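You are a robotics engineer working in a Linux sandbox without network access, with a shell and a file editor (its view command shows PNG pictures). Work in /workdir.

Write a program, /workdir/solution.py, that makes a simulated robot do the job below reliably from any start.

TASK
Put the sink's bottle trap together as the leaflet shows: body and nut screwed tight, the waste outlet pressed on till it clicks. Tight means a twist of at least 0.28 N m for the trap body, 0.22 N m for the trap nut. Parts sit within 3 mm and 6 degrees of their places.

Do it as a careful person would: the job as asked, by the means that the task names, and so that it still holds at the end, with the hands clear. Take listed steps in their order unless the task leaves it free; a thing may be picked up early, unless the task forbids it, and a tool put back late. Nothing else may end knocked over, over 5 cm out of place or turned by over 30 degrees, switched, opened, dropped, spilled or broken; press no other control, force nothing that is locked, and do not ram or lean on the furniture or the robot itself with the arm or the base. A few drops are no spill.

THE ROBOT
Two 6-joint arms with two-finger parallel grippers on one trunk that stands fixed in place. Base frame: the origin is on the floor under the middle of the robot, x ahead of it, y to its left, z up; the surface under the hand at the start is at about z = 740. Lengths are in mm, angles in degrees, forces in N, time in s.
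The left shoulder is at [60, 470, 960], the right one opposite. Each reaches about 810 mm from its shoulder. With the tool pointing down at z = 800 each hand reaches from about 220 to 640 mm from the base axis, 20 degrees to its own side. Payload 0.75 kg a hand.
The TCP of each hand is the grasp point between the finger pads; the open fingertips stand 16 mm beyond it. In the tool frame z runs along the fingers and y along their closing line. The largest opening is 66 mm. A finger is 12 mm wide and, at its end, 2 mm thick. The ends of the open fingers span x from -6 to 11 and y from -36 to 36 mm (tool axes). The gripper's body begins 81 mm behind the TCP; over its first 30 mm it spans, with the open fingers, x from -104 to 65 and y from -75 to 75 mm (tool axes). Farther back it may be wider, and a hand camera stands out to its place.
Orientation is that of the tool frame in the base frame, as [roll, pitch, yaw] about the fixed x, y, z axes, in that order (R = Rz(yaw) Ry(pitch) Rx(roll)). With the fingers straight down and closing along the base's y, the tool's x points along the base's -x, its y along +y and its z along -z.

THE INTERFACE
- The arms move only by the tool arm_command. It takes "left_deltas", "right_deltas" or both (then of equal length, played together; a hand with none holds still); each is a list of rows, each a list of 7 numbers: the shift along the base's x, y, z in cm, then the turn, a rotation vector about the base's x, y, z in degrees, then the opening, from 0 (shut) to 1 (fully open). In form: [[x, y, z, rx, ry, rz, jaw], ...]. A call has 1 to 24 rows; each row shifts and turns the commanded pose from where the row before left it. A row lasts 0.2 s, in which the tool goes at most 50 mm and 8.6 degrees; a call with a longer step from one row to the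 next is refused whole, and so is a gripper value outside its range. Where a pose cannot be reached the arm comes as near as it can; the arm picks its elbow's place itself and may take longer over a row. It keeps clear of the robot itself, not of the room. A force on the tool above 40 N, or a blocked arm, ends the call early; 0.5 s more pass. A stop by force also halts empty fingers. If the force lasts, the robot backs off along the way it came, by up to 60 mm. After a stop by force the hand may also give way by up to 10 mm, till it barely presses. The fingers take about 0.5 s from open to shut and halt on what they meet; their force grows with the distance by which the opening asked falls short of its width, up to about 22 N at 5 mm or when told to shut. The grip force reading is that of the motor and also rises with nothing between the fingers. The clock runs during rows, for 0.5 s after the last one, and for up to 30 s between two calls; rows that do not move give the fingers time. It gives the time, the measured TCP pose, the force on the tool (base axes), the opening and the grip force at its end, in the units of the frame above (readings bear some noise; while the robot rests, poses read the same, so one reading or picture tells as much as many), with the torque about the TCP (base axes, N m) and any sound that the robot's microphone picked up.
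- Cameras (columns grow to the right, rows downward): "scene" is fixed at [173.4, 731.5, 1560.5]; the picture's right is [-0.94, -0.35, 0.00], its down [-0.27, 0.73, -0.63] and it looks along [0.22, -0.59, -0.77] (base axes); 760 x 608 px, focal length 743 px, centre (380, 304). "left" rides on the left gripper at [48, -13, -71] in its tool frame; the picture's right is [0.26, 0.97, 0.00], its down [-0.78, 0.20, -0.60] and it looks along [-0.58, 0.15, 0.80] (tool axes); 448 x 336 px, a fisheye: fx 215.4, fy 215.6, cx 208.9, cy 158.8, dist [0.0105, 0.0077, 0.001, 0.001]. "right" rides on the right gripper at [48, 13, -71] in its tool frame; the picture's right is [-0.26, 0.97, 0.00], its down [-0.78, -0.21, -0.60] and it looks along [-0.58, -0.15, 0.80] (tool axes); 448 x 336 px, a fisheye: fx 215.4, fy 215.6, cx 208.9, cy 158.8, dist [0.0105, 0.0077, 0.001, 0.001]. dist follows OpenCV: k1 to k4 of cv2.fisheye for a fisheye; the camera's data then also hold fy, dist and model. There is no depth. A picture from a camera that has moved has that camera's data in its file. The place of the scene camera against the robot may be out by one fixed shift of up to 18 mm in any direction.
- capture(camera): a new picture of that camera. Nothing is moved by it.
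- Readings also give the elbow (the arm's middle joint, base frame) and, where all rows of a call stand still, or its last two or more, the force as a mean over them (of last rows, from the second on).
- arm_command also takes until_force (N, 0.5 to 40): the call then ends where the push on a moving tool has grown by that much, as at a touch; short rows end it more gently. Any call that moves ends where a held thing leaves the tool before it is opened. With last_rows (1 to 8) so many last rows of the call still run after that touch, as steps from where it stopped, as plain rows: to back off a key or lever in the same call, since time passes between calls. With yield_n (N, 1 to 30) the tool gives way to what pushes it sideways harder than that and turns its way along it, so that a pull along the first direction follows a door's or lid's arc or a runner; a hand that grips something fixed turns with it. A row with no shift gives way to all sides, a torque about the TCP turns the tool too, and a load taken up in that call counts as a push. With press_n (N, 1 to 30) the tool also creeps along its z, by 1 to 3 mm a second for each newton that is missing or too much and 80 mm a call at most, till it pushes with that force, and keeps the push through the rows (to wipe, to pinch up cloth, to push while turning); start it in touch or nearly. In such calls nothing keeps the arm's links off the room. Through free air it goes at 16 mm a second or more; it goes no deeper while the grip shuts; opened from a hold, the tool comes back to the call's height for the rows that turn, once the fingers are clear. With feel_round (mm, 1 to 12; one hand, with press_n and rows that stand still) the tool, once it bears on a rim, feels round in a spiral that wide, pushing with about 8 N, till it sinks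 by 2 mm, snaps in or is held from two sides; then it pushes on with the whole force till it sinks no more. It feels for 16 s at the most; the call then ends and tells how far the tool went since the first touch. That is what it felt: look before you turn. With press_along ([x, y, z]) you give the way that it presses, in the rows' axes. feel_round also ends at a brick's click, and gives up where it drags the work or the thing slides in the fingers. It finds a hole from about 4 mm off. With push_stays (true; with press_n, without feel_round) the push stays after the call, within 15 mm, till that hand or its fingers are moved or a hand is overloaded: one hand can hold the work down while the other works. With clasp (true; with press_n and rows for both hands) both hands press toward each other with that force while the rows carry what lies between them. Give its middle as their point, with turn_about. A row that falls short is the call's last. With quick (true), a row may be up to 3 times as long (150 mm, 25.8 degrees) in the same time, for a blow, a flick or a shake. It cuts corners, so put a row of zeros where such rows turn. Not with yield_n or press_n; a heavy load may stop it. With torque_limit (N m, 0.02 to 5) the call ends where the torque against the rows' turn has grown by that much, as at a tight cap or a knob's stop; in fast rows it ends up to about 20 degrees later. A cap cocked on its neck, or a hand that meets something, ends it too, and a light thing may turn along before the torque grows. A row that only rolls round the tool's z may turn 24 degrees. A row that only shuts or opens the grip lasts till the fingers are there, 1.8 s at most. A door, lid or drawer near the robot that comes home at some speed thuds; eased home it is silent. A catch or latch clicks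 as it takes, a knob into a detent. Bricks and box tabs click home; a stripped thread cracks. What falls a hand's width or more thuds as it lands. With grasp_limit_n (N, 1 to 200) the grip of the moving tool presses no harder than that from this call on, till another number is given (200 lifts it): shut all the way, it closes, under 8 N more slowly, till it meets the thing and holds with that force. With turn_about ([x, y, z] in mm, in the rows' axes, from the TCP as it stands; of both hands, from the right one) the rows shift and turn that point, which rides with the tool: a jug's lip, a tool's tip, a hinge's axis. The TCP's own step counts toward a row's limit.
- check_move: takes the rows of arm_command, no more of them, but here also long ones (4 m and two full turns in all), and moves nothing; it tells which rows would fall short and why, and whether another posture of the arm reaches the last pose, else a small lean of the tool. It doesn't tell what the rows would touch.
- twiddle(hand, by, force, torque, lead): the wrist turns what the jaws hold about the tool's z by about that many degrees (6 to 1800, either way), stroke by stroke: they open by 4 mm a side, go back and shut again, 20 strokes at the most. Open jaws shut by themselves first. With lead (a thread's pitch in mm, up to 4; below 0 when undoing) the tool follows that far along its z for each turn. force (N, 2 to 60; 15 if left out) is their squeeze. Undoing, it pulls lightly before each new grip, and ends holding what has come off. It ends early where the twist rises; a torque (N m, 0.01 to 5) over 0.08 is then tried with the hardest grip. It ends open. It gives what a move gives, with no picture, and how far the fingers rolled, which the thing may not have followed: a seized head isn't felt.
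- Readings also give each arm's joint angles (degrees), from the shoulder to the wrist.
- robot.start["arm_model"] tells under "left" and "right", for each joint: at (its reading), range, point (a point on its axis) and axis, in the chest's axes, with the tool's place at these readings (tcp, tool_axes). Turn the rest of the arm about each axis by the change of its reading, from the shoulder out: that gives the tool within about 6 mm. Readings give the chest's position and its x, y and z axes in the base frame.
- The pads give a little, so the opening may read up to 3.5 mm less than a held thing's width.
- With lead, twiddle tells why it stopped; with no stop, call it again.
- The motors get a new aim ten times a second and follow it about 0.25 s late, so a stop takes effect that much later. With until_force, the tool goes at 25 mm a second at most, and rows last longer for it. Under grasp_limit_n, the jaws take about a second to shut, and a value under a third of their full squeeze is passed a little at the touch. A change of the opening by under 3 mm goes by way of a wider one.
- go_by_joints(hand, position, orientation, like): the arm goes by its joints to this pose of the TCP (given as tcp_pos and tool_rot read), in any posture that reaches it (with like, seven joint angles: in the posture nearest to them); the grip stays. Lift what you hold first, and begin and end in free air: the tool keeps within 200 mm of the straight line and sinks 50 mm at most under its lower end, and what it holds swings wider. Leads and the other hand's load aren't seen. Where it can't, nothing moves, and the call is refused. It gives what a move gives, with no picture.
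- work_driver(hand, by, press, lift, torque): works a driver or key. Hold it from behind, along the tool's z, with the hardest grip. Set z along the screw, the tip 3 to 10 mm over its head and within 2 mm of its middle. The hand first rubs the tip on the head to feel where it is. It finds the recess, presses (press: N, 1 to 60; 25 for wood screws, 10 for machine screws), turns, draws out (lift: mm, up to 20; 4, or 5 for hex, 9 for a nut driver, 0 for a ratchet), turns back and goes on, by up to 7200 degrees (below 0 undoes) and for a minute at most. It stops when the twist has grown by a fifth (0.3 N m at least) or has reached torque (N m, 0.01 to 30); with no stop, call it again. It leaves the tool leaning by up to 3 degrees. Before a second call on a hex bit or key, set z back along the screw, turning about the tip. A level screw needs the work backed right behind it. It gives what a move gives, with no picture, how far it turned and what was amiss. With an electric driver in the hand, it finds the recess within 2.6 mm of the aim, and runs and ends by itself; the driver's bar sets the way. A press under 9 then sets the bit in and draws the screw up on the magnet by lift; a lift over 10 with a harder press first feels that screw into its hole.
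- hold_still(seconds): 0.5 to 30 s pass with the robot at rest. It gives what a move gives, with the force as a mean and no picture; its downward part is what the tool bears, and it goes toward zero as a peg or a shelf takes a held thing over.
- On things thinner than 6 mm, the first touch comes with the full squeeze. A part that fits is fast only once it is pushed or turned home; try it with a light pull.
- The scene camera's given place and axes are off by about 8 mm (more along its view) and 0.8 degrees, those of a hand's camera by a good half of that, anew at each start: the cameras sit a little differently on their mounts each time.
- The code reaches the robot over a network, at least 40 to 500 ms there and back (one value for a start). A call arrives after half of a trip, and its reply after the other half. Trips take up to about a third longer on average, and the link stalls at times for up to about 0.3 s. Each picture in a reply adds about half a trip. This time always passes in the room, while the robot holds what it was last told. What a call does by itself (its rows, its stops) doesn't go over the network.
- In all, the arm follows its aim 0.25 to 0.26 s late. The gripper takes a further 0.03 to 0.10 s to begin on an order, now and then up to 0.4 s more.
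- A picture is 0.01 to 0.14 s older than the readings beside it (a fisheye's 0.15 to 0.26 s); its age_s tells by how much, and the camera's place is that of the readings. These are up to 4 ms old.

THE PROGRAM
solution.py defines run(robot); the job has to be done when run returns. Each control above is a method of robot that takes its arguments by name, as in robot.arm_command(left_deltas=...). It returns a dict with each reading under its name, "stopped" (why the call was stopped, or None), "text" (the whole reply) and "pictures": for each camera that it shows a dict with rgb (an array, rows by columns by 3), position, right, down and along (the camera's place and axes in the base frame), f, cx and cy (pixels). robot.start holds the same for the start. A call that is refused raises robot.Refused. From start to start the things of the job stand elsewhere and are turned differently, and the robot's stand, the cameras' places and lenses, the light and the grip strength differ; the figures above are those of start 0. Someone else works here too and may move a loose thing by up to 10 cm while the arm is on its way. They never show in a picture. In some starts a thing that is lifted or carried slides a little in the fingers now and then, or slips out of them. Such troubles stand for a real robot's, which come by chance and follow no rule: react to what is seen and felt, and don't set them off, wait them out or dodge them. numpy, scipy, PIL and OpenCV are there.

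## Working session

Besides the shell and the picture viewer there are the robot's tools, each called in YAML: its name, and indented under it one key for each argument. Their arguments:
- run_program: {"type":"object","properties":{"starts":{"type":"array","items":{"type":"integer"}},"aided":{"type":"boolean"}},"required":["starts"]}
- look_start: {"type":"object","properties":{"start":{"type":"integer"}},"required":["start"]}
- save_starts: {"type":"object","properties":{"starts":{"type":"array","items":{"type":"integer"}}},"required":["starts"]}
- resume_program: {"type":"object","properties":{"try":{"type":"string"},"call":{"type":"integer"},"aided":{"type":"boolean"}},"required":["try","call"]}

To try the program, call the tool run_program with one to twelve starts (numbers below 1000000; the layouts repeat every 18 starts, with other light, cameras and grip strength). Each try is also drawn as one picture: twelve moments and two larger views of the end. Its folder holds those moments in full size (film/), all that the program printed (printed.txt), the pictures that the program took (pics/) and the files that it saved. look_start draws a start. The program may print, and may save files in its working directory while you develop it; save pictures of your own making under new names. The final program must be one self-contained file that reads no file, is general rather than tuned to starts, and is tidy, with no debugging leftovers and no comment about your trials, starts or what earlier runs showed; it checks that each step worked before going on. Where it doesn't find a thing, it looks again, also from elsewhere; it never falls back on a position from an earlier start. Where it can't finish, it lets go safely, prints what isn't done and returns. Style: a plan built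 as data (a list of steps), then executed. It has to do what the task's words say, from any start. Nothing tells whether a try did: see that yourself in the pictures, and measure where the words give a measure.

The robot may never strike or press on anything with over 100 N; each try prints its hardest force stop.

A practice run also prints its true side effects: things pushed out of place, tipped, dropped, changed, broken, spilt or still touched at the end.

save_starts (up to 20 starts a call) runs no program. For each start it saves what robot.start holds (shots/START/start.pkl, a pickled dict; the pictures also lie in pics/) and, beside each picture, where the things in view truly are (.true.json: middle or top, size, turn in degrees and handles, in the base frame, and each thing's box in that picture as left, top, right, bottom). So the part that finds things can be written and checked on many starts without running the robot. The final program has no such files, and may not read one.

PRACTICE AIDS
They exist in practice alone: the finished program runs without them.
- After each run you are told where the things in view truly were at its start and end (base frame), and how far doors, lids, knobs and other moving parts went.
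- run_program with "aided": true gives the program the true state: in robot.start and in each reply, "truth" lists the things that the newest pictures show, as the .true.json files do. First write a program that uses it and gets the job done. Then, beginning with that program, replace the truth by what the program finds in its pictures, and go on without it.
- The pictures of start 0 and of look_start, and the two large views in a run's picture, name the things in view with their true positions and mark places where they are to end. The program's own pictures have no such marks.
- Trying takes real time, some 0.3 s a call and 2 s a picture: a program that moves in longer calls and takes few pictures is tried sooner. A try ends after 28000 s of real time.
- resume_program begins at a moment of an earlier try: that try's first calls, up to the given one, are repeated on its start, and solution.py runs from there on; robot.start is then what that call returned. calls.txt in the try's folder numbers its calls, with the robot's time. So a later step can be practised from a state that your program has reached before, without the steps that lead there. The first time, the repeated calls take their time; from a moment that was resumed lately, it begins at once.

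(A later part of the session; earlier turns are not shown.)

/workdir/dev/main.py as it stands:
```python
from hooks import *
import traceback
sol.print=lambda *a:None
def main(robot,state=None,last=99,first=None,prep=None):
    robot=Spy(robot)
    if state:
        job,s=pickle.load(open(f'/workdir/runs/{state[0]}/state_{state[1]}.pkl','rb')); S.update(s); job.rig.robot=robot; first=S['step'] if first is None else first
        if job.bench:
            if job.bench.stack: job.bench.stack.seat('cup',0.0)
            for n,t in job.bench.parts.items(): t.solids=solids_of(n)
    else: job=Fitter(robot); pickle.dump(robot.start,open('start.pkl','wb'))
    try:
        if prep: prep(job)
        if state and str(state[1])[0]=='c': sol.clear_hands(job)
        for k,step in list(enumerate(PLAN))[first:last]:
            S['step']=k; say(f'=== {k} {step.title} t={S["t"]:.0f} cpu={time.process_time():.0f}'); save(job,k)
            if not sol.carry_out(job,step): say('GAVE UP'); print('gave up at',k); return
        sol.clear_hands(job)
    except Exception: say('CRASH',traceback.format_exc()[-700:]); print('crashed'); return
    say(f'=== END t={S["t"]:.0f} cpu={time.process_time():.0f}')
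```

```bash
cd /workdir && cat dev/sol_drop.py | head -60; cat dev/drop2.py | head -150; cat dev/ds.sh; cat dev/sum.sh
```

```text
import sys; sys.path.insert(0,'/workdir/dev')
from drop2 import *
REST=[['pipe','outlet','seal'],['nut','sieve','washer'],['outlet','pipe','nut'],['sieve','seal','pipe']]
def run(robot):
    s=int(os.getcwd().split('start')[-1])
    go(robot,['body','cup','body']+REST[s%4]+['cup','body'],s)
from main import *
def drop(job,name,r):
    arm,h=job.fetch(name,np.array([380.,60,740]),20); spot=job.bench.floor_at(arm.origin[:3,3])
    for k in range(200):
        q=arm.joints+(0,0,0,r.uniform(-50,50),r.uniform(-50,20),0); P=arm.forward(q)
        P=shift(*spot+(r.uniform(60,110)+PARTS[name].grip)*UP-apply(P,TIPS))@P
        if arm.slack(P)>2 and arm.inverse(P)[4]>10 and clearance(P,66,job.obstacles(arm,arm.load))>25 and lean_of(P@arm.grip)>20-k/8: break
    job.travel(arm,P); job.let_go(arm,66,0); job.bench.lose(name,spot); job.park(arm); say('--- dropped',name,'from',spot,tr(name))
def recover(job,name):
    for _ in range(8):
        if name in job.bench.lost: job.find_again(name); say('--- found',name,tr(name),'lean %.0f'%lean_of(job.bench.parts[name].pose))
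        if lean_of(job.bench.parts[name].pose)<20: return say('--- recovered',name,tr(name))
        if not job.move_part(name,job.ways_to_stand_up(name)): job.make_room(name); raise Failed('no hand')
    raise Failed('loop')
def go(robot,todo,seed):
    r=np.random.default_rng(seed)
    def prep(job):
        sol.carry_out(job,PLAN[0]); save(job,1); gone=[]
        for name in todo:
            if name in gone or S['calls']>560: continue
            sol.ATTEMPTS=3
            if not sol.carry_out(job,Step('d',lambda j:drop(j,name,r),{})): say('--- NOT PICKED',name,tr(name)); gone.append(name); continue
            S['step']=1; save(job,'d%d'%S['calls'])
            if not sol.carry_out(job,Step('r',lambda j:recover(j,name),{})): say('--- NOT RECOVERED',name,tr(name)); gone.append(name)
    main(robot,prep=prep,first=0,last=0)
for d in /workdir/runs/$1_start*; do echo "## ${d##*start}"; grep -h -- "---\|TROUBLE\|CRASH\|Error\|  move " $d/dbg.txt | sed 's/--- //; s/ from \[[^]]*\] [a-z]*//; s/recovered.*/OK|/; s/found [a-z]* [a-z]*/found/; s/ yaw[-0-9]*//; s/the [a-z]* arm stopped short: //; s/stopped in row.*hand): //; s/; the commanded.*//; s/move [a-z]* to \[[^]]*\] lean/mv/; s/TROUBLE/!/; s/  */ /g; s/\.//g' | tr '\n' ' ' | tr '|' '\n' | grep "!\|NOT\|CRASH\|found.*found" | cut -c1-${2:-520}; echo "   ok: $(grep -c -- '--- recovered' $d/dbg.txt) of $(grep -c -- '--- dropped' $d/dbg.txt), moves $(grep -c '  move .*lean [1-9]' $d/dbg.txt)"; done
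for d in /workdir/runs/$1_start*; do echo "## ${d##*start}" $(grep -h "TROUBLE\|END\|GAVE\|CRASH\|AGAIN" $d/dbg.txt | sed 's/TROUBLE//; s/AGAIN.*/AGAIN/; s/the [a-z]* arm stopped short: //; s/stopped in row.*hand): //; s/; the commanded.*//; s/  */ /g' | head -14); done | cut -c1-600
```

```bash
cd /workdir && cat src/00_head.py src/10_geometry.py src/20_arm.py
```

```text
"""Assembles the sink's bottle trap with two arms, guided by the hand cameras.

Lengths are in mm and angles in degrees; poses are 4 x 4 matrices in the base frame.
"""
from collections import namedtuple
from contextlib import suppress
from copy import copy
from itertools import islice, product

import cv2
import numpy as np
from scipy.spatial.transform import Rotation


class Failed(Exception):
    """A step did not work out."""
# ---------------------------------------------------------------- geometry

UP = np.array([0.0, 0.0, 1.0])
norm = np.linalg.norm
inv = np.linalg.inv


def unit(v):
    return v / np.maximum(norm(v, axis=-1, keepdims=True), 1e-9)


def turn(x=0.0, y=0.0, z=0.0):
    """The pose that turns by a rotation vector."""
    pose = np.eye(4)
    pose[:3, :3] = cv2.Rodrigues(np.radians([float(x), y, z]))[0]
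    return pose


def shift(x=0.0, y=0.0, z=0.0):
    pose = np.eye(4)
    pose[:3, 3] = x, y, z
    return pose


def turn_of(pose):
    return Rotation.from_matrix(pose[:3, :3]).as_rotvec(degrees=True)


def apply(pose, points):
    return np.asarray(points, float) @ pose[:3, :3].T + pose[:3, 3]


def on_axis(pose, height):
    return pose[:3, 3] + height * pose[:3, 2]


def nudged(pose, change, pivot):
    """The pose turned by change[:3] about a point, then shifted by change[3:]."""
    move = turn(*change[:3])
    move[:3, 3] = pivot - move[:3, :3] @ pivot + change[3:]
    return move @ pose


def swing(a, b):
    """The smallest rotation vector that takes direction a to direction b."""
    axis = np.cross(a, b)
    return unit(axis) * np.degrees(np.arctan2(norm(axis), a @ b))


def lean_of(pose):
    return np.degrees(np.arccos(np.clip(pose[2, 2], -1, 1)))


def bearing(v):
    return np.degrees(np.arctan2(v[1], v[0]))


def wrap(angle):
    return (angle + 180.0) % 360.0 - 180.0


def tool_pose(point, heading, tilt=0.0, bank=0.0):
    """Fingers down, their closing line across the heading, tips tilted toward it and banked to its left."""
    return shift(*point) @ turn(z=heading) @ turn(x=bank) @ turn(y=180.0 - tilt)


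def best_of(options):
    """The choice with the highest score among (score, choice) pairs."""
    return max(options, key=lambda option: option[0])[1]


def solve(residuals, x, spread, scale, rounds=2):
    """Robust least squares for x, which is expected within spread of zero.

    residuals(x) gives errors and their weights. Returns x and its information matrix.
    """
    for _ in range(rounds):
        r, weight = residuals(x)
        slopes = np.stack([(residuals(x + 0.01 * e)[0] - r) / 0.01 for e in np.eye(len(x))], 1)
        weight = weight / (1 + (r / scale) ** 2)
        info = slopes.T @ (slopes * weight[:, None]) + np.diag(spread ** -2.0)
        x = x - np.linalg.solve(info, slopes.T @ (r * weight) + x / spread ** 2)
    return x, info
# ---------------------------------------------------------------- the arms

UPPER_ARM = np.array([59.55, 0.0, 300.0])
FOREARM, HAND, WRIST_REACH = 300.0, 199.75, 596.0
JOINT_LOW = np.array([-170, -95, 24, -80, -100, -170])
JOINT_HIGH = np.array([170, 66, 170, 80, 122, 170])
JOINT_PLAY = np.array([0.22, 0.78, 0.42, 0.14, 0.2, 0.32])
JOINT_SAG = np.array([0.0, -0.7, -0.35, 0.0, -0.1, 0.0])
LEAST_WRIST_BEND = 3.8
MAX_OPENING = 66.0
TIPS, ON_AXIS = np.array([2.5, 0.0, 16.0]), np.array([0.6, 0.0, 16.0])


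def past_straight_wrist(last, aim):
    """The joint aims that lead from the last to the next without a halt where the wrist is straight."""
    def bent(q, pitch):
        return np.r_[q[:4], pitch, q[5]]

    least = np.copysign(LEAST_WRIST_BEND, aim[4])
    leap = [bent(last, -least), bent(last, least)] if last[4] * least < 0 else []
    return leap + [bent(aim, least) if abs(aim[4]) < LEAST_WRIST_BEND else aim]


class Arm:
    """One arm, steered in joint space so that the play of each joint can be taken up."""

    def __init__(self, rig, side):
        self.rig, self.side = rig, side
        start = rig.robot.start
        model = start["arm_model"][side]
        self.shoulder = np.add(model["point"][1], start["chest position"])
        self.sense = np.sign(model["axis"][0][2])
        self.offset = np.zeros(6)
        self.sag = JOINT_SAG.copy()
        self.opening = MAX_OPENING
        self.mount = None
        self.load = self.grip = self.span = self.origin = None
        self.adrift = True
        self.read(start)
        self.aim = self.joints + self.sag

    def read(self, reply):
        side = self.side
        self.reading = shift(*reply[side + "_tcp_pos"])
        self.reading[:3, :3] = Rotation.from_euler("xyz", reply[side + "_tool_rot"], degrees=True).as_matrix()
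        angles = np.delete(reply[side + "_joint angles"], 2)
        self.joints = angles + 0.7 * np.clip(self.inverse(self.reading) - angles, -0.15, 0.15)
        self.width = reply[side + "_gripper_width"]
        self.force = np.array(reply.get(side + "_mean force", reply[side + "_force"]))
        self.moment = np.array(reply[side + "_moment"])

    def links(self, q):
        """The frames of the upper arm, the forearm and the tool."""
        s = self.sense
        upper = shift(*self.shoulder) @ turn(z=s * q[0]) @ turn(y=q[1])
        fore = upper @ shift(*UPPER_ARM) @ turn(y=q[2]) @ turn(z=s * q[3])
        return upper, fore, fore @ shift(z=FOREARM) @ turn(y=q[4]) @ turn(z=s * q[5]) @ shift(z=HAND)

    def forward(self, q):
        return self.links(q)[2]

    def inverse(self, pose):
        wrist = on_axis(pose, -HAND) - self.shoulder
        d, a, b = norm(wrist), norm(UPPER_ARM), FOREARM
        lean = np.degrees(np.arccos(wrist[2] / d) - np.arccos(np.clip((d * d + a * a - b * b) / (2 * d * a), -1, 1)))
        bend = np.degrees(np.arccos(np.clip((d * d - a * a - b * b) / (2 * a * b), -1, 1)))
        crook = np.degrees(np.arctan2(UPPER_ARM[0], UPPER_ARM[2]))
        rest = (turn(z=bearing(wrist)) @ turn(y=lean + bend)).T @ pose
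        roll = wrap(2 * bearing(rest[:, 2])) / 2
        rest = turn(z=-roll) @ rest
        pitch, spin = bearing((rest[2, 2], rest[0, 2])), bearing((rest[1, 1], rest[1, 0]))
        s = self.sense
        return np.array([s * bearing(wrist), lean - crook, bend + crook, s * roll, pitch, s * spin])

    def jacobian(self, q, point):
        """Turn (rows 0-2) and shift (rows 3-5) of a point on the tool for a degree of each joint."""
        upper, fore, tool = self.links(q)
        s, wrist = self.sense, on_axis(fore, FOREARM)
        axes = np.array([s * UP, upper[:3, 1], upper[:3, 1], s * fore[:3, 2], fore[:3, 1], s * tool[:3, 2]])
        through = np.array([self.shoulder, self.shoulder, fore[:3, 3], wrist, wrist, wrist])
        return np.vstack([axes.T, np.radians(np.cross(axes, point - through)).T])

    @property
    def pose(self):
        """Where the tool is, with the calibrated joint offsets."""
        return self.forward(self.joints + self.offset)

    def joints_for(self, pose):
        return self.inverse(pose) - self.offset

    def slack(self, pose):
        """How many degrees the joints keep from their ends at this pose."""
        q = self.joints_for(pose)
        return min((q - JOINT_LOW).min(), (JOINT_HIGH - q).min())

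    def heading_to(self, point):
        return bearing(point[:2] - self.shoulder[:2])

    def reach_to(self, points):
        return norm(points[..., :2] - self.shoulder[:2], axis=-1)

    def within_reach(self, pose):
        """The pose, drawn toward the shoulder as far as the arm's length demands."""
        wrist = on_axis(pose, -HAND) - self.shoulder
        excess = norm(wrist[:2]) - np.sqrt(WRIST_REACH ** 2 - wrist[2] ** 2)
        return shift(*-unit(wrist[:2]) * max(excess, 0)) @ pose

    def swung_up(self, pose, point, gap):
        """The pose from which the shoulder alone lowers a point of the tool by this gap."""
        q = self.inverse(pose)
        q[1] += gap / self.jacobian(q, apply(pose, point))[5, 1]
        return self.forward(q)

    def play(self, q):
        return JOINT_PLAY * [1, np.clip(self.reach_to(self.forward(q)[:3, 3]) / 490, 0.5, 1.2), 1, 1, 1, 1]

    def rows(self, aims):
        poses = [self.forward(q) for q in (self.aim, *aims)]
        return [[*((b[:3, 3] - a[:3, 3]) / 10).tolist(), *turn_of(b @ inv(a)).tolist(),
                 float(self.opening / MAX_OPENING)] for a, b in zip(poses, poses[1:])]

    def allows(self, poses):
        """Whether the robot would let the tool go through these poses."""
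        corners = [self.aim] + [self.joints_for(pose) + self.sag for pose in poses]
        aims = [q for a, b in zip(corners, corners[1:]) for q in np.linspace(a, b, 24 // len(poses) + 1)[1:]]
        try:
            reply = self.rig.robot.check_move(**{self.side + "_deltas": self.rows(aims)})
        except self.rig.robot.Refused:
            return False
        return "every row is in reach" in reply["text"]

    def restate_aim(self):
        """Gives the robot the aim as a whole pose; rows are only steps, and a stop changes what they start from."""
        pose = self.forward(self.aim)
        angles = Rotation.from_matrix(pose[:3, :3]).as_euler("xyz", degrees=True)
        with suppress(self.rig.robot.Refused):
            self.read(self.rig.robot.go_by_joints(hand=self.side, position=pose[:3, 3].tolist(),
                                                  orientation=angles.tolist(), like=np.insert(self.aim, 2, 0).tolist()))
            self.adrift, self.sag = False, JOINT_SAG.copy()

    def send(self, aims):
        """Commands these joint aims, one row each."""
        rows = self.rows(aims)
        #D q0, a0 = self.joints, self.aim
        for first in range(0, len(rows), 24):
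            reply = self.rig.command(self, rows[first:first + 24])
            self.aim = np.array(aims[:first + 24][-1])
            if reply["stopped"] or "out of reach" in reply["text"]:
                self.aim = self.joints + (0 if reply["stopped"] else self.sag)
                self.adrift = self.rig.other(self).adrift = True
                raise Failed(f"the {self.side} arm stopped short: {reply['stopped'] or 'out of reach'}")
        #D moves(self, q0, aims, a0)

    def follow(self, path, learn=True):
        """Leads the joints along a path; each aim runs ahead of its joint by that joint's play."""
        start = before = self.joints
        lead, aims = self.aim - before, [self.aim]
        way = np.zeros(6)
        for q in path:
            moving = np.abs(q - before) > 0.12
            way = np.where(moving, np.sign(q - before), way)
            before = np.where(moving, q, before)
            lead = np.where(moving, self.sag + way * self.play(q), lead)
            for aim in past_straight_wrist(aims[-1], q + lead):
                a, b = self.forward(aims[-1]), self.forward(aim)
                count = int(max(norm(b[:3, 3] - a[:3, 3]) / 45, norm(turn_of(b @ inv(a))) / 8)) + 1
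                aims.extend(np.linspace(aims[-1], aim, count + 1)[1:])
        self.send(aims[1:] + aims[-1:])
        if learn:
            seen = self.aim - self.joints - way * self.play(self.joints)
            self.sag += 0.4 * (seen - self.sag) * (np.abs(self.joints - start) > 1.0)

    def line(self, goal, step=30.0, learn=True):
        """Moves the tool straight to a pose, by about step mm a row."""
        now = self.pose
        change = np.r_[turn_of(goal @ inv(now)), goal[:3, 3] - now[:3, 3]]
        count = int(max(norm(change[3:]) / step, norm(change[:3]) / 6.5)) + 1
        self.follow([self.joints_for(nudged(now, change * (k + 1) / count, now[:3, 3])) for k in range(count)], learn)

    def settle(self, goal, point=TIPS, within=0.8, gap=None):
        """Creeps to a pose till a point of the tool is within so many mm of its place.

        With a gap, the shoulder rests and the aim is a pose about that much higher, from which it can sink there.
        """
        for _ in range(8):
            at = apply(self.pose, point)
            slopes = self.jacobian(self.joints + self.offset, at)
            miss = np.r_[turn_of(goal @ inv(self.pose)), apply(goal, point) - at]
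            if gap:
                arc = np.r_[slopes[:5, 1] / slopes[5, 1], 0]
                slopes, miss = slopes - np.outer(arc, slopes[5]), miss - arc * miss[5]
                slopes[:, 1], miss[5] = 0, np.clip(miss[5] + gap, -2, 4)
            weight = 1 / np.array([1.6, 1.6, 5, within, within, 3 if gap else within])
            miss *= weight
            if max(norm(miss[:3]), norm(miss[3:5]), abs(miss[5])) <= 1:
                break
            change = self.fewest_joints(weight[:, None] * slopes, miss)
            way, play = np.sign(change), self.play(self.joints)
            lead = np.clip(way * (self.aim - self.joints - self.sag), play - 0.12, play + 0.7)
            aim = np.where(way != 0, self.joints + self.sag + way * lead + 0.8 * change, self.aim)
            self.send(np.linspace(self.aim, aim, 4)[1:])
        #D say('    settle', _, miss / weight)

    @staticmethod
    def fewest_joints(slopes, miss):
        """A joint change that removes the miss and leaves alone the joints that hardly help."""
        options = []
        for choice in range(1, 64):
            used = (choice >> np.arange(6)) & 1
            part = slopes * used
            change = np.linalg.solve(part.T @ part + 0.1 * np.eye(6), part.T @ miss) * used
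            options.append((-norm(part @ change - miss) ** 2 - 0.1 * norm(change) ** 2 - 0.12 * used.sum(), change))
        return best_of(options)

    def sink(self, depth):
        """Lowers the tool by the shoulder alone, which leaves the other joints where they are."""
        slope = self.jacobian(self.joints, self.pose[:3, 3])[5, 1]
        first, last = self.aim.copy(), self.aim.copy()
        first[1] = max(first[1], self.joints[1] + self.sag[1] + self.play(self.joints)[1] - 0.1)
        last[1] = first[1] - max(depth, 0) / slope
        self.send([(self.aim + first) / 2, *np.linspace(first, last, int(max(depth, 0) / 1.5) + 2)])

    def press(self, force):
        """Bears down from the shoulder with this force; the other joints keep their angles."""
        held, height = self.joints, self.pose[2, 3]
        for _ in range(10):
            missing = force - self.force[2]
            #D say('    press', self.force, apply(self.pose, TIPS), 'lag', self.aim - self.joints)
            if missing < 1.5 or self.pose[2, 3] < height - 7:
                break
            aim = self.aim + 0.7 * (held - self.joints) * (0, 0, 1, 0, 1, 0)
            aim[1] += min(0.1 * missing, 0.6)
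            self.send([(self.aim + aim) / 2, aim, aim, aim])

    def ease(self):
        """Stops pushing and twisting."""
        aim = self.joints + self.sag
        self.send([(self.aim + aim) / 2, aim, aim])

    def roll(self, by):
        """Turns the wrist alone; a positive angle is clockwise from above."""
        aim = self.aim + self.sense * by * np.eye(6)[5]
        self.send([*np.linspace(self.aim, aim, int(abs(by) / 20) + 2)[1:], aim, aim])

    def set_jaws(self, opening):
        self.opening = min(opening, MAX_OPENING)
        self.send([self.aim] * 2)
```

```bash
cd /workdir && cat src/60_handling.py
```

```text
# ---------------------------------------------------------------- looking, picking up and carrying

# Tool poses (x, y, z, heading, tilt) from which the left hand's camera covers its share of the table.
LOOKOUTS = [(430, 440, 960, -100, -20), (490, 420, 960, -70, -20), (380, 150, 940, -90, 5), (350, 110, 950, -50, 10),
            (310, 50, 960, 90, -25), (410, 100, 950, 100, -25), (450, 260, 960, 30, -15), (340, 230, 950, -20, -20)]
MIRROR_Y = 80
TILTS = (0, 8, 16, 24, 31)
FAR_TILTS = (*TILTS, 40, 50)
LEAST_GAP, GOOD_GAP = 7.0, 25.0
STANDING = 20.0  # The lean up to which a part counts as standing.
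ON_PAD = np.array([2.5, 0.0, 11.0])
# height: where on the part's axis it is held; pad: the point of the tool that goes there; width: the part's there;
# bank: how far the hand leans to the side.
Grasp = namedtuple("Grasp", "arm height pad width tilt heading bank", defaults=[0])


def standing_grasp(arm, name, tilt, heading):
    height = PARTS[name].grip + (6 * np.sin(np.radians(tilt)) if name == "washer" else 0)
    return Grasp(arm, height, ON_AXIS if name in ("body", "nut") else TIPS, PARTS[name].width, tilt, heading)


def holding_pose(grasp, pose):
    """The tool pose that holds a part with this pose."""
    return tool_pose(on_axis(pose, grasp.height), grasp.heading, grasp.tilt, grasp.bank) @ shift(*-grasp.pad)


def opening_for(width):
    return np.clip(width + 18, 45, MAX_OPENING)


def cheapest_first(options):
    """The possible choices among (cost, choice) pairs."""
    return [choice for cost, choice in sorted(options, key=lambda option: option[0]) if cost < np.inf]


def upright(pose, height=0.0):
    """The pose stood upright about the point at this height on its axis."""
    return nudged(pose, np.r_[swing(pose[:3, 2], UP), 0, 0, 0], on_axis(pose, height))


class Handler:
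    """Finds parts and moves them about without touching anything else."""

    def __init__(self, robot):
        self.rig = Rig(robot)
        self.bench = None
        self.least_gap, self.tried = LEAST_GAP, []

    def nearest_arm(self, point):
        return min(self.rig.arms, key=lambda arm: arm.reach_to(point))

    def obstacles(self, arm, but=None):
        other_hand = apply(self.rig.other(arm).pose, HAND_POINTS)
        return np.vstack([self.bench.obstacles(but), other_hand]) if self.bench else other_hand

    def travel(self, arm, goal):
        """Moves through free air to a pose, no higher than the things on the table demand."""
        obstacles = self.obstacles(arm, arm.load)
        load = Thing(arm.load.solids, arm.grip).skin() if arm.load else None
        lowest = TIPS[None] if load is None else load

        def gap(tool):
            return min(clearance(tool, arm.width if arm.load else arm.opening, obstacles, load),
                       apply(tool, lowest)[:, 2].min() - TABLE)

        ends = [(pose, gap(pose)) for pose in (arm.pose, goal)]
        options, least = [], min(arm.pose[2, 3], goal[2, 3])
        if self.bench and norm((goal - arm.pose)[:2, 3]) > 60:
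            least = max(least, self.bench.skyline(arm.load) + 15 + goal[2, 3] - apply(goal, lowest)[:, 2].min())
        for level in least + np.arange(0, 300, 20):
            up, down = ([arm.joints_for(arm.within_reach(shift(z=z) @ pose))
                         for z in np.arange(level - pose[2, 3], 3, -60)] for pose, _ in ends)
            corners = np.clip([arm.joints, *up[::-1], *down, arm.joints_for(goal)], JOINT_LOW - 3, JOINT_HIGH + 3)
            path = [q for a, b in zip(corners, corners[1:])
                    for q in np.linspace(a, b, int(np.abs((b - a) / (3, 3, 4, 7, 5, 7)).max()) + 2)[1:]]
            spare = min(gap(tool) - min(GOOD_GAP, *(g - 4 + 0.25 * norm((tool - pose)[:3, 3]) for pose, g in ends))
                        for tool in (arm.forward(q + arm.offset) for q in path))
            options.append((spare, path))
            if spare >= 0 or level > 1060:
                break
        #D say('  travel', arm.side, goal[:3, 3], 'level %.0f' % level, 'spare %.0f' % max(o[0] for o in options), 'ends %.0f %.0f' % (ends[0][1], ends[1][1]))
        if max(spare for spare, _ in options) < 2.5 - GOOD_GAP:
            raise Failed(f"the {arm.side} hand has no free way")
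        arm.follow(best_of(options))

    def park(self, arm):
        rest = tool_pose((300, 380 * np.sign(arm.shoulder[1]), 1000), 0, -15)
        if norm((arm.pose - rest)[:3, 3]) > 25:
            self.travel(arm, rest)
        if arm.adrift:
            arm.restate_aim()

    def look_round(self, arm):
        """Pictures of this arm's share of the table."""
        self.park(self.rig.other(arm))
        arm.opening, views = MAX_OPENING, []
        for x, y, z, heading, tilt in LOOKOUTS:
            side = np.sign(arm.shoulder[1])
            pose = tool_pose((x, MIRROR_Y + side * (y - MIRROR_Y), z), side * heading, tilt)
            while clearance(pose, MAX_OPENING, self.obstacles(arm)) < GOOD_GAP and pose[2, 3] < 1060:
                pose = arm.within_reach(shift(z=20) @ pose)
            self.travel(arm, pose)
            views.append(self.rig.look(arm))
        self.park(arm)
        return views + [self.rig.look(arm)]

    def look_at(self, point):
        """Pictures of one place, from three sides; near the robot the hand leans in, to see past the trunk."""
        arm, tilt = self.nearest_arm(point), np.interp(point[0], (220, 290), (-25, 0))
        self.park(self.rig.other(arm))
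        arm.opening, views = MAX_OPENING, []
        for turned in (-50, 0, 50):
            for height in (120, 170, 270):
                pose = arm.within_reach(tool_pose(point, arm.heading_to(point) + turned, tilt) @ shift(70, 0, -height))
                if clearance(pose, MAX_OPENING, self.obstacles(arm)) >= GOOD_GAP and arm.inverse(pose)[4] > 15:
                    if arm.slack(pose) > 0 and arm.allows([pose]):
                        self.travel(arm, pose)
                        views.append(self.rig.look(arm))
                    break
        return views

    def survey(self):
        """Calibrates the arms on what their cameras show, and maps the table."""
        views = [view for arm in self.rig.arms for view in self.look_round(arm)]
        seen = plain_sightings(views)
        if any(sum(view.arm is arm for view, _, _ in seen) < 4 for arm in self.rig.arms):
            raise Failed("too few parts are in view")
        calibrate(self.rig.arms, views, seen)
        #D say('offsets', [(a.offset, sum(v.arm is a for v, _, _ in seen)) for a in self.rig.arms])
        self.bench = Bench(views)
        self.bench.find_standing(views)
        for name in SEARCH_ORDER:
            if name not in self.bench.parts and not self.find_part(name, views):
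                raise Failed(f"the {name} can't be seen")

    def find_part(self, name, views):
        """Looks closely at the places where these pictures may show a part; tells whether it is at one of them."""
        bench, tried = self.bench, []
        standing = bench.standing_places(views, name)[:3]
        for place in ([foot for sure, foot in standing if sure > 0.6] + bench.strange_places(views)
                      + [foot for sure, foot in standing if sure > 0.42]):
            if all(norm(place - other) > 20 for other in tried):
                tried.append(place)
                close = self.look_at(place)
                sure, pose = recognise(close, name, bench.floor_at(place), bench.things()) if close else (0, None)
                if sure > 0.56:
                    bench.parts[name] = Thing(solids_of(name), pose)
                    bench.lost.pop(name, None)
                    return True
        return False

    def find_again(self, name):
        """Looks for a lost part, first round its last place, then all over the table."""
        near = self.look_at(self.bench.lost[name])
        if not (near and self.find_part(name, near)
                or self.find_part(name, [view for arm in self.rig.arms for view in self.look_round(arm)])):
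            raise Failed(f"the {name} can't be seen")

    def check_places(self, views, point, radius):
        """Makes sure that the loose parts round a point still stand where they were seen."""
        for name, thing in list(self.bench.parts.items()):
            foot = np.r_[thing.pose[:2, 3], TABLE]
            #D if norm(foot - point) < radius: say('  place', name, np.round([100 * sighting(view, name, foot)[0] for view in views]), err(name, foot))
            if norm(foot - point) < radius and all(sighting(view, name, foot)[0] < 0.55 for view in views):
                self.bench.lose(name, foot)
                self.find_again(name)

    def sight_part(self, arm, name, reach, depth):
        """Corrects a loose part's pose from a close picture; tells whether the part was there."""
        view, known = self.rig.look(arm), self.bench.parts[name]
        thing, height = Thing(known.solids, known.pose), PARTS[name].ring[2]
        share = locate(view, thing, height, reach, depth, self.bench.things(known)) * has_colour(view, name, thing)
        #D say('  sight', name, 'moved', on_axis(thing.pose, height) - on_axis(known.pose, height), err(name, thing.pose), 'q %.2f %d' % (share, agreement(view, thing)[1])); pic(name, view, [thing])
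        if share > (0.42 if PARTS[name].ring[3] == STEEL else 0.5):
            known.pose = thing.pose
        else:
            self.bench.lose(name, known.pose[:3, 3])
        return name in self.bench.parts

    def effort(self, arm, low, rise, width, obstacles):
        """The cost of bringing the open hand down to a pose, straight for the last rise; inf if it can't be done."""
        high, opening = shift(z=rise) @ low, opening_for(width)
        q, raised = arm.joints_for(low), arm.joints_for(high)
        if min(arm.slack(low), arm.slack(high)) <= 0 or min(abs(q[4]), np.sign(q[4]) * raised[4]) < 13:
            return np.inf
        between = np.array([(-2, -opening / 2, 0), (8, opening / 2, 16)])
        gap = min(clearance(arm.within_reach(shift(z=z) @ low), opening, obstacles, between) for z in range(0, 160, 25))
        if gap < self.least_gap:
            return np.inf
        repeats = sum(norm((pose - low)[:3, 3]) < 30 and norm(turn_of(inv(pose) @ low)) < 20 for pose in self.tried)
        return (abs(q[5]) / 70 + max(0, GOOD_GAP - gap) ** 2 / 60 + max(0, 42 - raised[2]) / 12 + (q[4] < 0)
                + 0.5 * repeats ** 2)

    def goal_headings(self, name, goal, rise, tilts):
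        """For each arm and tilt that can lower the part onto a goal by rise: (cost, heading) of the best way."""
        obstacles = self.bench.obstacles(self.bench.parts[name])
        obstacles, found = obstacles[norm(obstacles[:, :2] - goal[:2], axis=1) > 35], {}
        for arm, tilt in product(self.rig.arms, tilts):
            ways = [standing_grasp(arm, name, tilt, arm.heading_to(goal) + turned) for turned in range(-60, 61, 20)]
            found[arm, tilt] = min((self.effort(arm, holding_pose(way, shift(*goal)), rise, way.width, obstacles),
                                    way.heading) for way in ways)
        return {key: best for key, best in found.items() if best[0] < np.inf}

    def grasps(self, name, pose, goals):
        """(grasp, heading at the goal) of the ways, best first, to take a part from this pose to one of these goals."""
        bench, foot, options = self.bench, pose[:3, 3], []
        obstacles, clear = bench.obstacles(bench.parts[name]), SHAPES[name][0].height - PARTS[name].grip + 25
        for (arm, tilt), (cost, goal_heading) in goals.items():
            headings = arm.heading_to(foot) + np.arange(-160, 161, 16)
            if name == "seal" and foot[2] > bench.floor_at(foot)[2] + 6:
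                sticks = bench.tray_headings[int(bench.tray[cell_of(foot)]) - 1]
                headings = headings[np.abs(wrap(2 * (headings - sticks))) < 50]
            if name == "body":
                headings = headings[np.abs(wrap(headings - bearing(pose[:, 0]))) < 115]
            for grasp in (standing_grasp(arm, name, tilt, heading) for heading in headings):
                low = holding_pose(grasp, pose)
                askew = max(abs(low[:, 1] @ pose[:, 2]) - 0.05, 0)
                take = self.effort(arm, low, clear, grasp.width, obstacles)
                options.append((take + cost + tilt / 10 + 20 * askew, (grasp, goal_heading)))
        #D say('  grasps', np.round(sorted(o[0] for o in options)[:1], 1))
        return cheapest_first(options)

    def allowed(self, grasp, pose):
        """Whether the robot would let a hand down to this grasp, with some room to spare toward its body."""
        arm, low = grasp.arm, holding_pose(grasp, pose)
        self.park(self.rig.other(arm))
        return arm.allows([arm.within_reach(shift(z=150) @ low), shift(z=40) @ low, low, shift(x=-6) @ low])

    def pick(self, name, grasp):
        """Picks a part up; tells whether it still was where the grasp was planned."""
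        arm, thing = grasp.arm, self.bench.parts[name]
        clear = thing.skin()[:, 2].max() - apply(holding_pose(grasp, thing.pose), TIPS)[2]

        def above(gap):
            return shift(z=gap) @ holding_pose(grasp, thing.pose)

        #D say('  grasp', name, arm.side, 'tilt %d heading %.0f bank %d' % grasp[-3:], tr(name))
        self.tried.append(above(0))
        self.park(self.rig.other(arm))
        arm.opening = MAX_OPENING
        self.travel(arm, above(clear + 25))
        if not self.sight_part(arm, name, 16, 6):
            return False
        arm.opening = opening_for(grasp.width)
        arm.line(above(clear + 8), 8)
        arm.settle(above(clear + 8), within=1.5)
        if not self.sight_part(arm, name, 4, 2):
            return False
        arm.line(above(1), 5)
        arm.settle(above(0))
        arm.set_jaws(0)
        #D say('  shut', name, arm.width, 'miss', (arm.pose - above(0))[:3, 3], 'F', arm.force)
        arm.load, arm.grip, arm.span, arm.origin = thing, inv(arm.pose) @ thing.pose, grasp.width, thing.pose
        arm.grip[1, 3] -= on_axis(arm.grip, grasp.height)[1]
        self.check_hold(arm, name)
        arm.line(above(15), 5)
        self.check_hold(arm, name)
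        return True

    @staticmethod
    def check_hold(arm, name):
        if abs(arm.width - arm.span) > 3.5:
            raise Failed(f"the {name} is not in the fingers")

    def fetch(self, name, goal, rise, tilts=TILTS):
        """Gets a part into a hand that can lower it onto the goal by rise; gives that arm and its heading there."""
        for _ in range(8):
            if name in self.bench.lost:
                self.find_again(name)
            pose, way, moves = self.bench.parts[name].pose, None, self.ways_to_stand_up(name)
            if lean_of(pose) < STANDING:
                goals = self.goal_headings(name, goal, rise, tilts)
                ways, moves = self.grasps(name, pose, goals)[:15], self.stopovers(name, goals)
                way = next((way for way in ways if self.allowed(way[0], pose)), None)
            if way and self.pick(name, way[0]):
                self.least_gap = LEAST_GAP
                return way[0].arm, way[1]
            if not way and not self.move_part(name, moves):
                self.make_room(name)
                raise Failed(f"no hand can get at the {name}")
        raise Failed(f"the {name} could not be picked up")

    def move_part(self, name, ways):
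        """Tries the first of these ways, (grasp, the part's new pose), that the robot allows; tells if there is one."""
        pose, last = self.bench.parts[name].pose, None
        for grasp, goal in islice(ways, 60):
            if grasp is not last and self.allowed(grasp, pose):
                #D say('  move', name, 'to', goal[:3, 3], 'lean %.0f to %.0f' % (lean_of(pose), lean_of(goal)), 'at', grasp.height)
                if self.pick(name, grasp):
                    self.set_down(grasp.arm, name, goal)
                return True
            last = grasp
        return False

    def make_room(self, name):
        """Moves a neighbour away from a part; failing that, has the stack moved and puts up with narrower gaps."""
        parts, stack = self.bench.parts, self.bench.stack
        middle = on_axis(parts[name].pose, SHAPES[name][0].middle)[:2]
        for gap, other in sorted((norm(thing.pose[:2, 3] - middle), other) for other, thing in parts.items()):
            if other != name and gap < 140 and lean_of(parts[other].pose) < STANDING:
                spots = [spot for spot in self.handy_spots(other) if norm(spot[:2] - middle) > 180]
                if self.move_part(other, (way for spot in spots for way in self.ways_to_carry(other, spot))):
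                    return
        if stack and norm(stack.pose[:2, 3] - middle) < 170:
            stack.in_the_way = True
        self.least_gap /= 2

    def handy_spots(self, name):
        """Free spots for a part, those that both hands reach best first."""
        spots = self.bench.free_spots(name)
        reach = np.max([arm.reach_to(spots) for arm in self.rig.arms], 0)
        return spots[np.argsort(reach + 500 * (spots[:, 0] < 290))][:400:8]

    def ways_to_carry(self, name, spot):
        """The ways to move a standing part to a spot."""
        pose = self.bench.parts[name].pose
        return [(grasp, nudged(upright(pose), np.r_[0, 0, heading - grasp.heading, spot - pose[:3, 3]], pose[:3, 3]))
                for grasp, heading in self.grasps(name, pose, self.goal_headings(name, spot, 20, FAR_TILTS))[:15]]

    def stopovers(self, name, goals):
        """The ways to move a standing part to a spot from which it can be taken to one of these goals."""
        for spot in self.handy_spots(name):
            ways = self.ways_to_carry(name, spot)
            if ways and self.grasps(name, ways[0][1], goals):
                yield from ways

    def fallen_grasps(self, name, pose, moves):
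        """(grasp, change of tilt) of the ways, best first, to take up a part that has fallen into this pose.

        Each move is (the hand's heading from the part's axis, its tilt, the change of its tilt on the way).
        """
        thing, lean, options = self.bench.parts[name], lean_of(pose), []
        obstacles, skin = self.bench.obstacles(thing), Thing(thing.solids, pose).skin()
        banks = (0, -20, 20) if name != "body" and abs(lean - 90) < 15 else (0,)
        axes = range(0, 360, 30) if lean > 172 else (bearing(pose[:, 2]),)
        for (angle, tilt, change), (height, width), axis, bank in product(moves, PARTS[name].waists, axes, banks):
            grasp = Grasp(None, height, ON_PAD, width, tilt, axis + angle, bank)
            low = holding_pose(grasp, pose)
            held = apply(inv(low), skin) - ON_PAD
            over_floor = min(-(held @ tool[2, :3]).min() for tool in (low, tool_pose(UP, 0, tilt + change)))
            if over_floor > 11 and all(clearance(shift(z=z) @ low, opening_for(width), skin) > 0 for z in (0, 20, 40)):
                options += [(self.effort(arm, low, 60, width, obstacles) + abs(bank) / 5 + 30 / over_floor,
                             (grasp._replace(arm=arm), change)) for arm in self.rig.arms]
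        return cheapest_first(options)

    def ways_to_lay(self, name, pose, moves, count):
        """The ways to take a fallen part from this pose to free spots with these moves, up to count for each grasp."""
        thing, spots = self.bench.parts[name], self.handy_spots(name)
        obstacles = self.bench.obstacles(thing)
        for grasp, change in self.fallen_grasps(name, pose, moves):
            arm, grip, puts = grasp.arm, inv(holding_pose(grasp, pose)) @ pose, []
            for spot, heading in product(spots, range(-180, 180, 30)):
                laid = Thing(thing.solids, tool_pose(spot, arm.heading_to(spot) + heading, grasp.tilt + change) @ grip)
                laid.lay(spot)
                cost = self.effort(arm, laid.pose @ inv(grip), 40, grasp.width, obstacles)
                puts.append((cost + arm.reach_to(spot) / (300 if lean_of(laid.pose) < STANDING else 40), laid.pose))
            for goal in cheapest_first(puts)[:count]:
                yield grasp, goal

    def quarter_turns(self, name, pose):
        """The ways to turn a part that has fallen into this pose upright, or a quarter toward it."""
        lean = lean_of(pose)
        for by in (lean,) if lean < 100 else (lean, 90) if lean < 125 else (90,):
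            moves = [(0, tilt, by) for tilt in (-45, -35, -20)] + [(180, tilt, -by) for tilt in (45, 55)]
            yield from self.ways_to_lay(name, pose, moves, 1)

    def ways_to_stand_up(self, name):
        """The quarter turns for a fallen part, then the ways to lay it where one can be made, then anywhere free."""
        pose, level_moves = self.bench.parts[name].pose, list(product((0, 180), range(-30, 46, 15), (0,)))
        yield from self.quarter_turns(name, pose)
        for grasp, goal in islice(self.ways_to_lay(name, pose, level_moves, 24), 200):
            if any(self.quarter_turns(name, goal)):
                yield grasp, goal
        yield from self.ways_to_lay(name, pose, level_moves, 1)

    def sight_load(self, view):
        """Corrects how the held part sits in the fingers, in which it may have slid or tipped."""
        arm = view.arm
        thing, tips, others = arm.load, arm.pose @ shift(*TIPS), self.bench.things(arm.load)
        found = []
        for angles, slide, step in (((0,), 8, 0.5), (range(-40, 41, 5), 20, 1)):
            shifts = grid((6, step), (1, step), (slide, 2 * step)) @ tips[:3, :3].T
            options = []
            for angle in angles:
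                thing.pose = tips @ turn(y=angle) @ shift(*-TIPS) @ arm.grip
                score = search(view, thing, shifts, others) - 0.004 * norm(shifts, axis=1)
                options.append((score.max(), shift(*shifts[score.argmax()]) @ thing.pose))
            thing.pose = best_of(options)
            fit([view], [thing], [(thing, tips, [1, 3, 3, 1.5, 0.6, 1.5])], others)
            found.append((agreement(view, thing, others)[0] - 0.1 * len(found), thing.pose))
            if found[0][0] > 0.67:
                break
        thing.pose = best_of(found)
        #D d = inv(arm.pose) @ thing.pose @ inv(arm.grip); say('  load', 'change', turn_of(d), apply(d, TIPS) - TIPS, 'q %.2f %d' % agreement(view, thing, others), 'w', arm.width)
        arm.grip = inv(arm.pose) @ thing.pose
        view.around = [Thing(thing.solids, thing.pose)]

    @staticmethod
    def carrying_pose(arm, foot, heading, axis=UP):
        """The tool pose that stands the load at this foot along an axis."""
        to_tool = inv(arm.grip)
        return shift(*foot) @ turn(*swing(UP, axis)) @ turn(z=heading + 90 - bearing(to_tool[:, 1])) @ to_tool

    @staticmethod
    def touch_down(arm, depth):
        """Sinks by about this depth, till the load rests on something."""
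        arm.sink(depth + 1)
        for _ in range(6):
            if arm.force[2] > 4.5:
                break
            arm.sink(2.5)

    def let_go(self, arm, opening, rise):
        arm.ease()
        if arm.load:
            arm.load.pose = arm.pose @ arm.grip
        arm.load = None
        arm.set_jaws(opening)
        self.rise(arm, rise)

    @staticmethod
    def rise(arm, height, step=10):
        if height > 0:
            arm.line(arm.within_reach(shift(z=height) @ arm.pose), step)

    def set_down(self, arm, name, pose):
        """Puts the held part on the table with this pose."""
        thing = arm.load
        self.tried.append(pose @ inv(arm.grip))
        self.travel(arm, arm.within_reach(shift(z=25) @ pose @ inv(arm.grip)))
        self.sight_load(self.rig.look(arm))
        arm.line(arm.swung_up(pose @ inv(arm.grip), arm.grip[:3, 3], 7), 5)
        self.touch_down(arm, 5)
        self.let_go(arm, arm.width + 18, 0)
        thing.pose = shift(*(thing.pose - pose)[:3, 3]) @ pose
        self.rise(arm, thing.skin()[:, 2].max() + 20 - apply(arm.pose, TIPS)[2])
        arm.set_jaws(MAX_OPENING)
        self.sight_part(arm, name, 8, 4)
```

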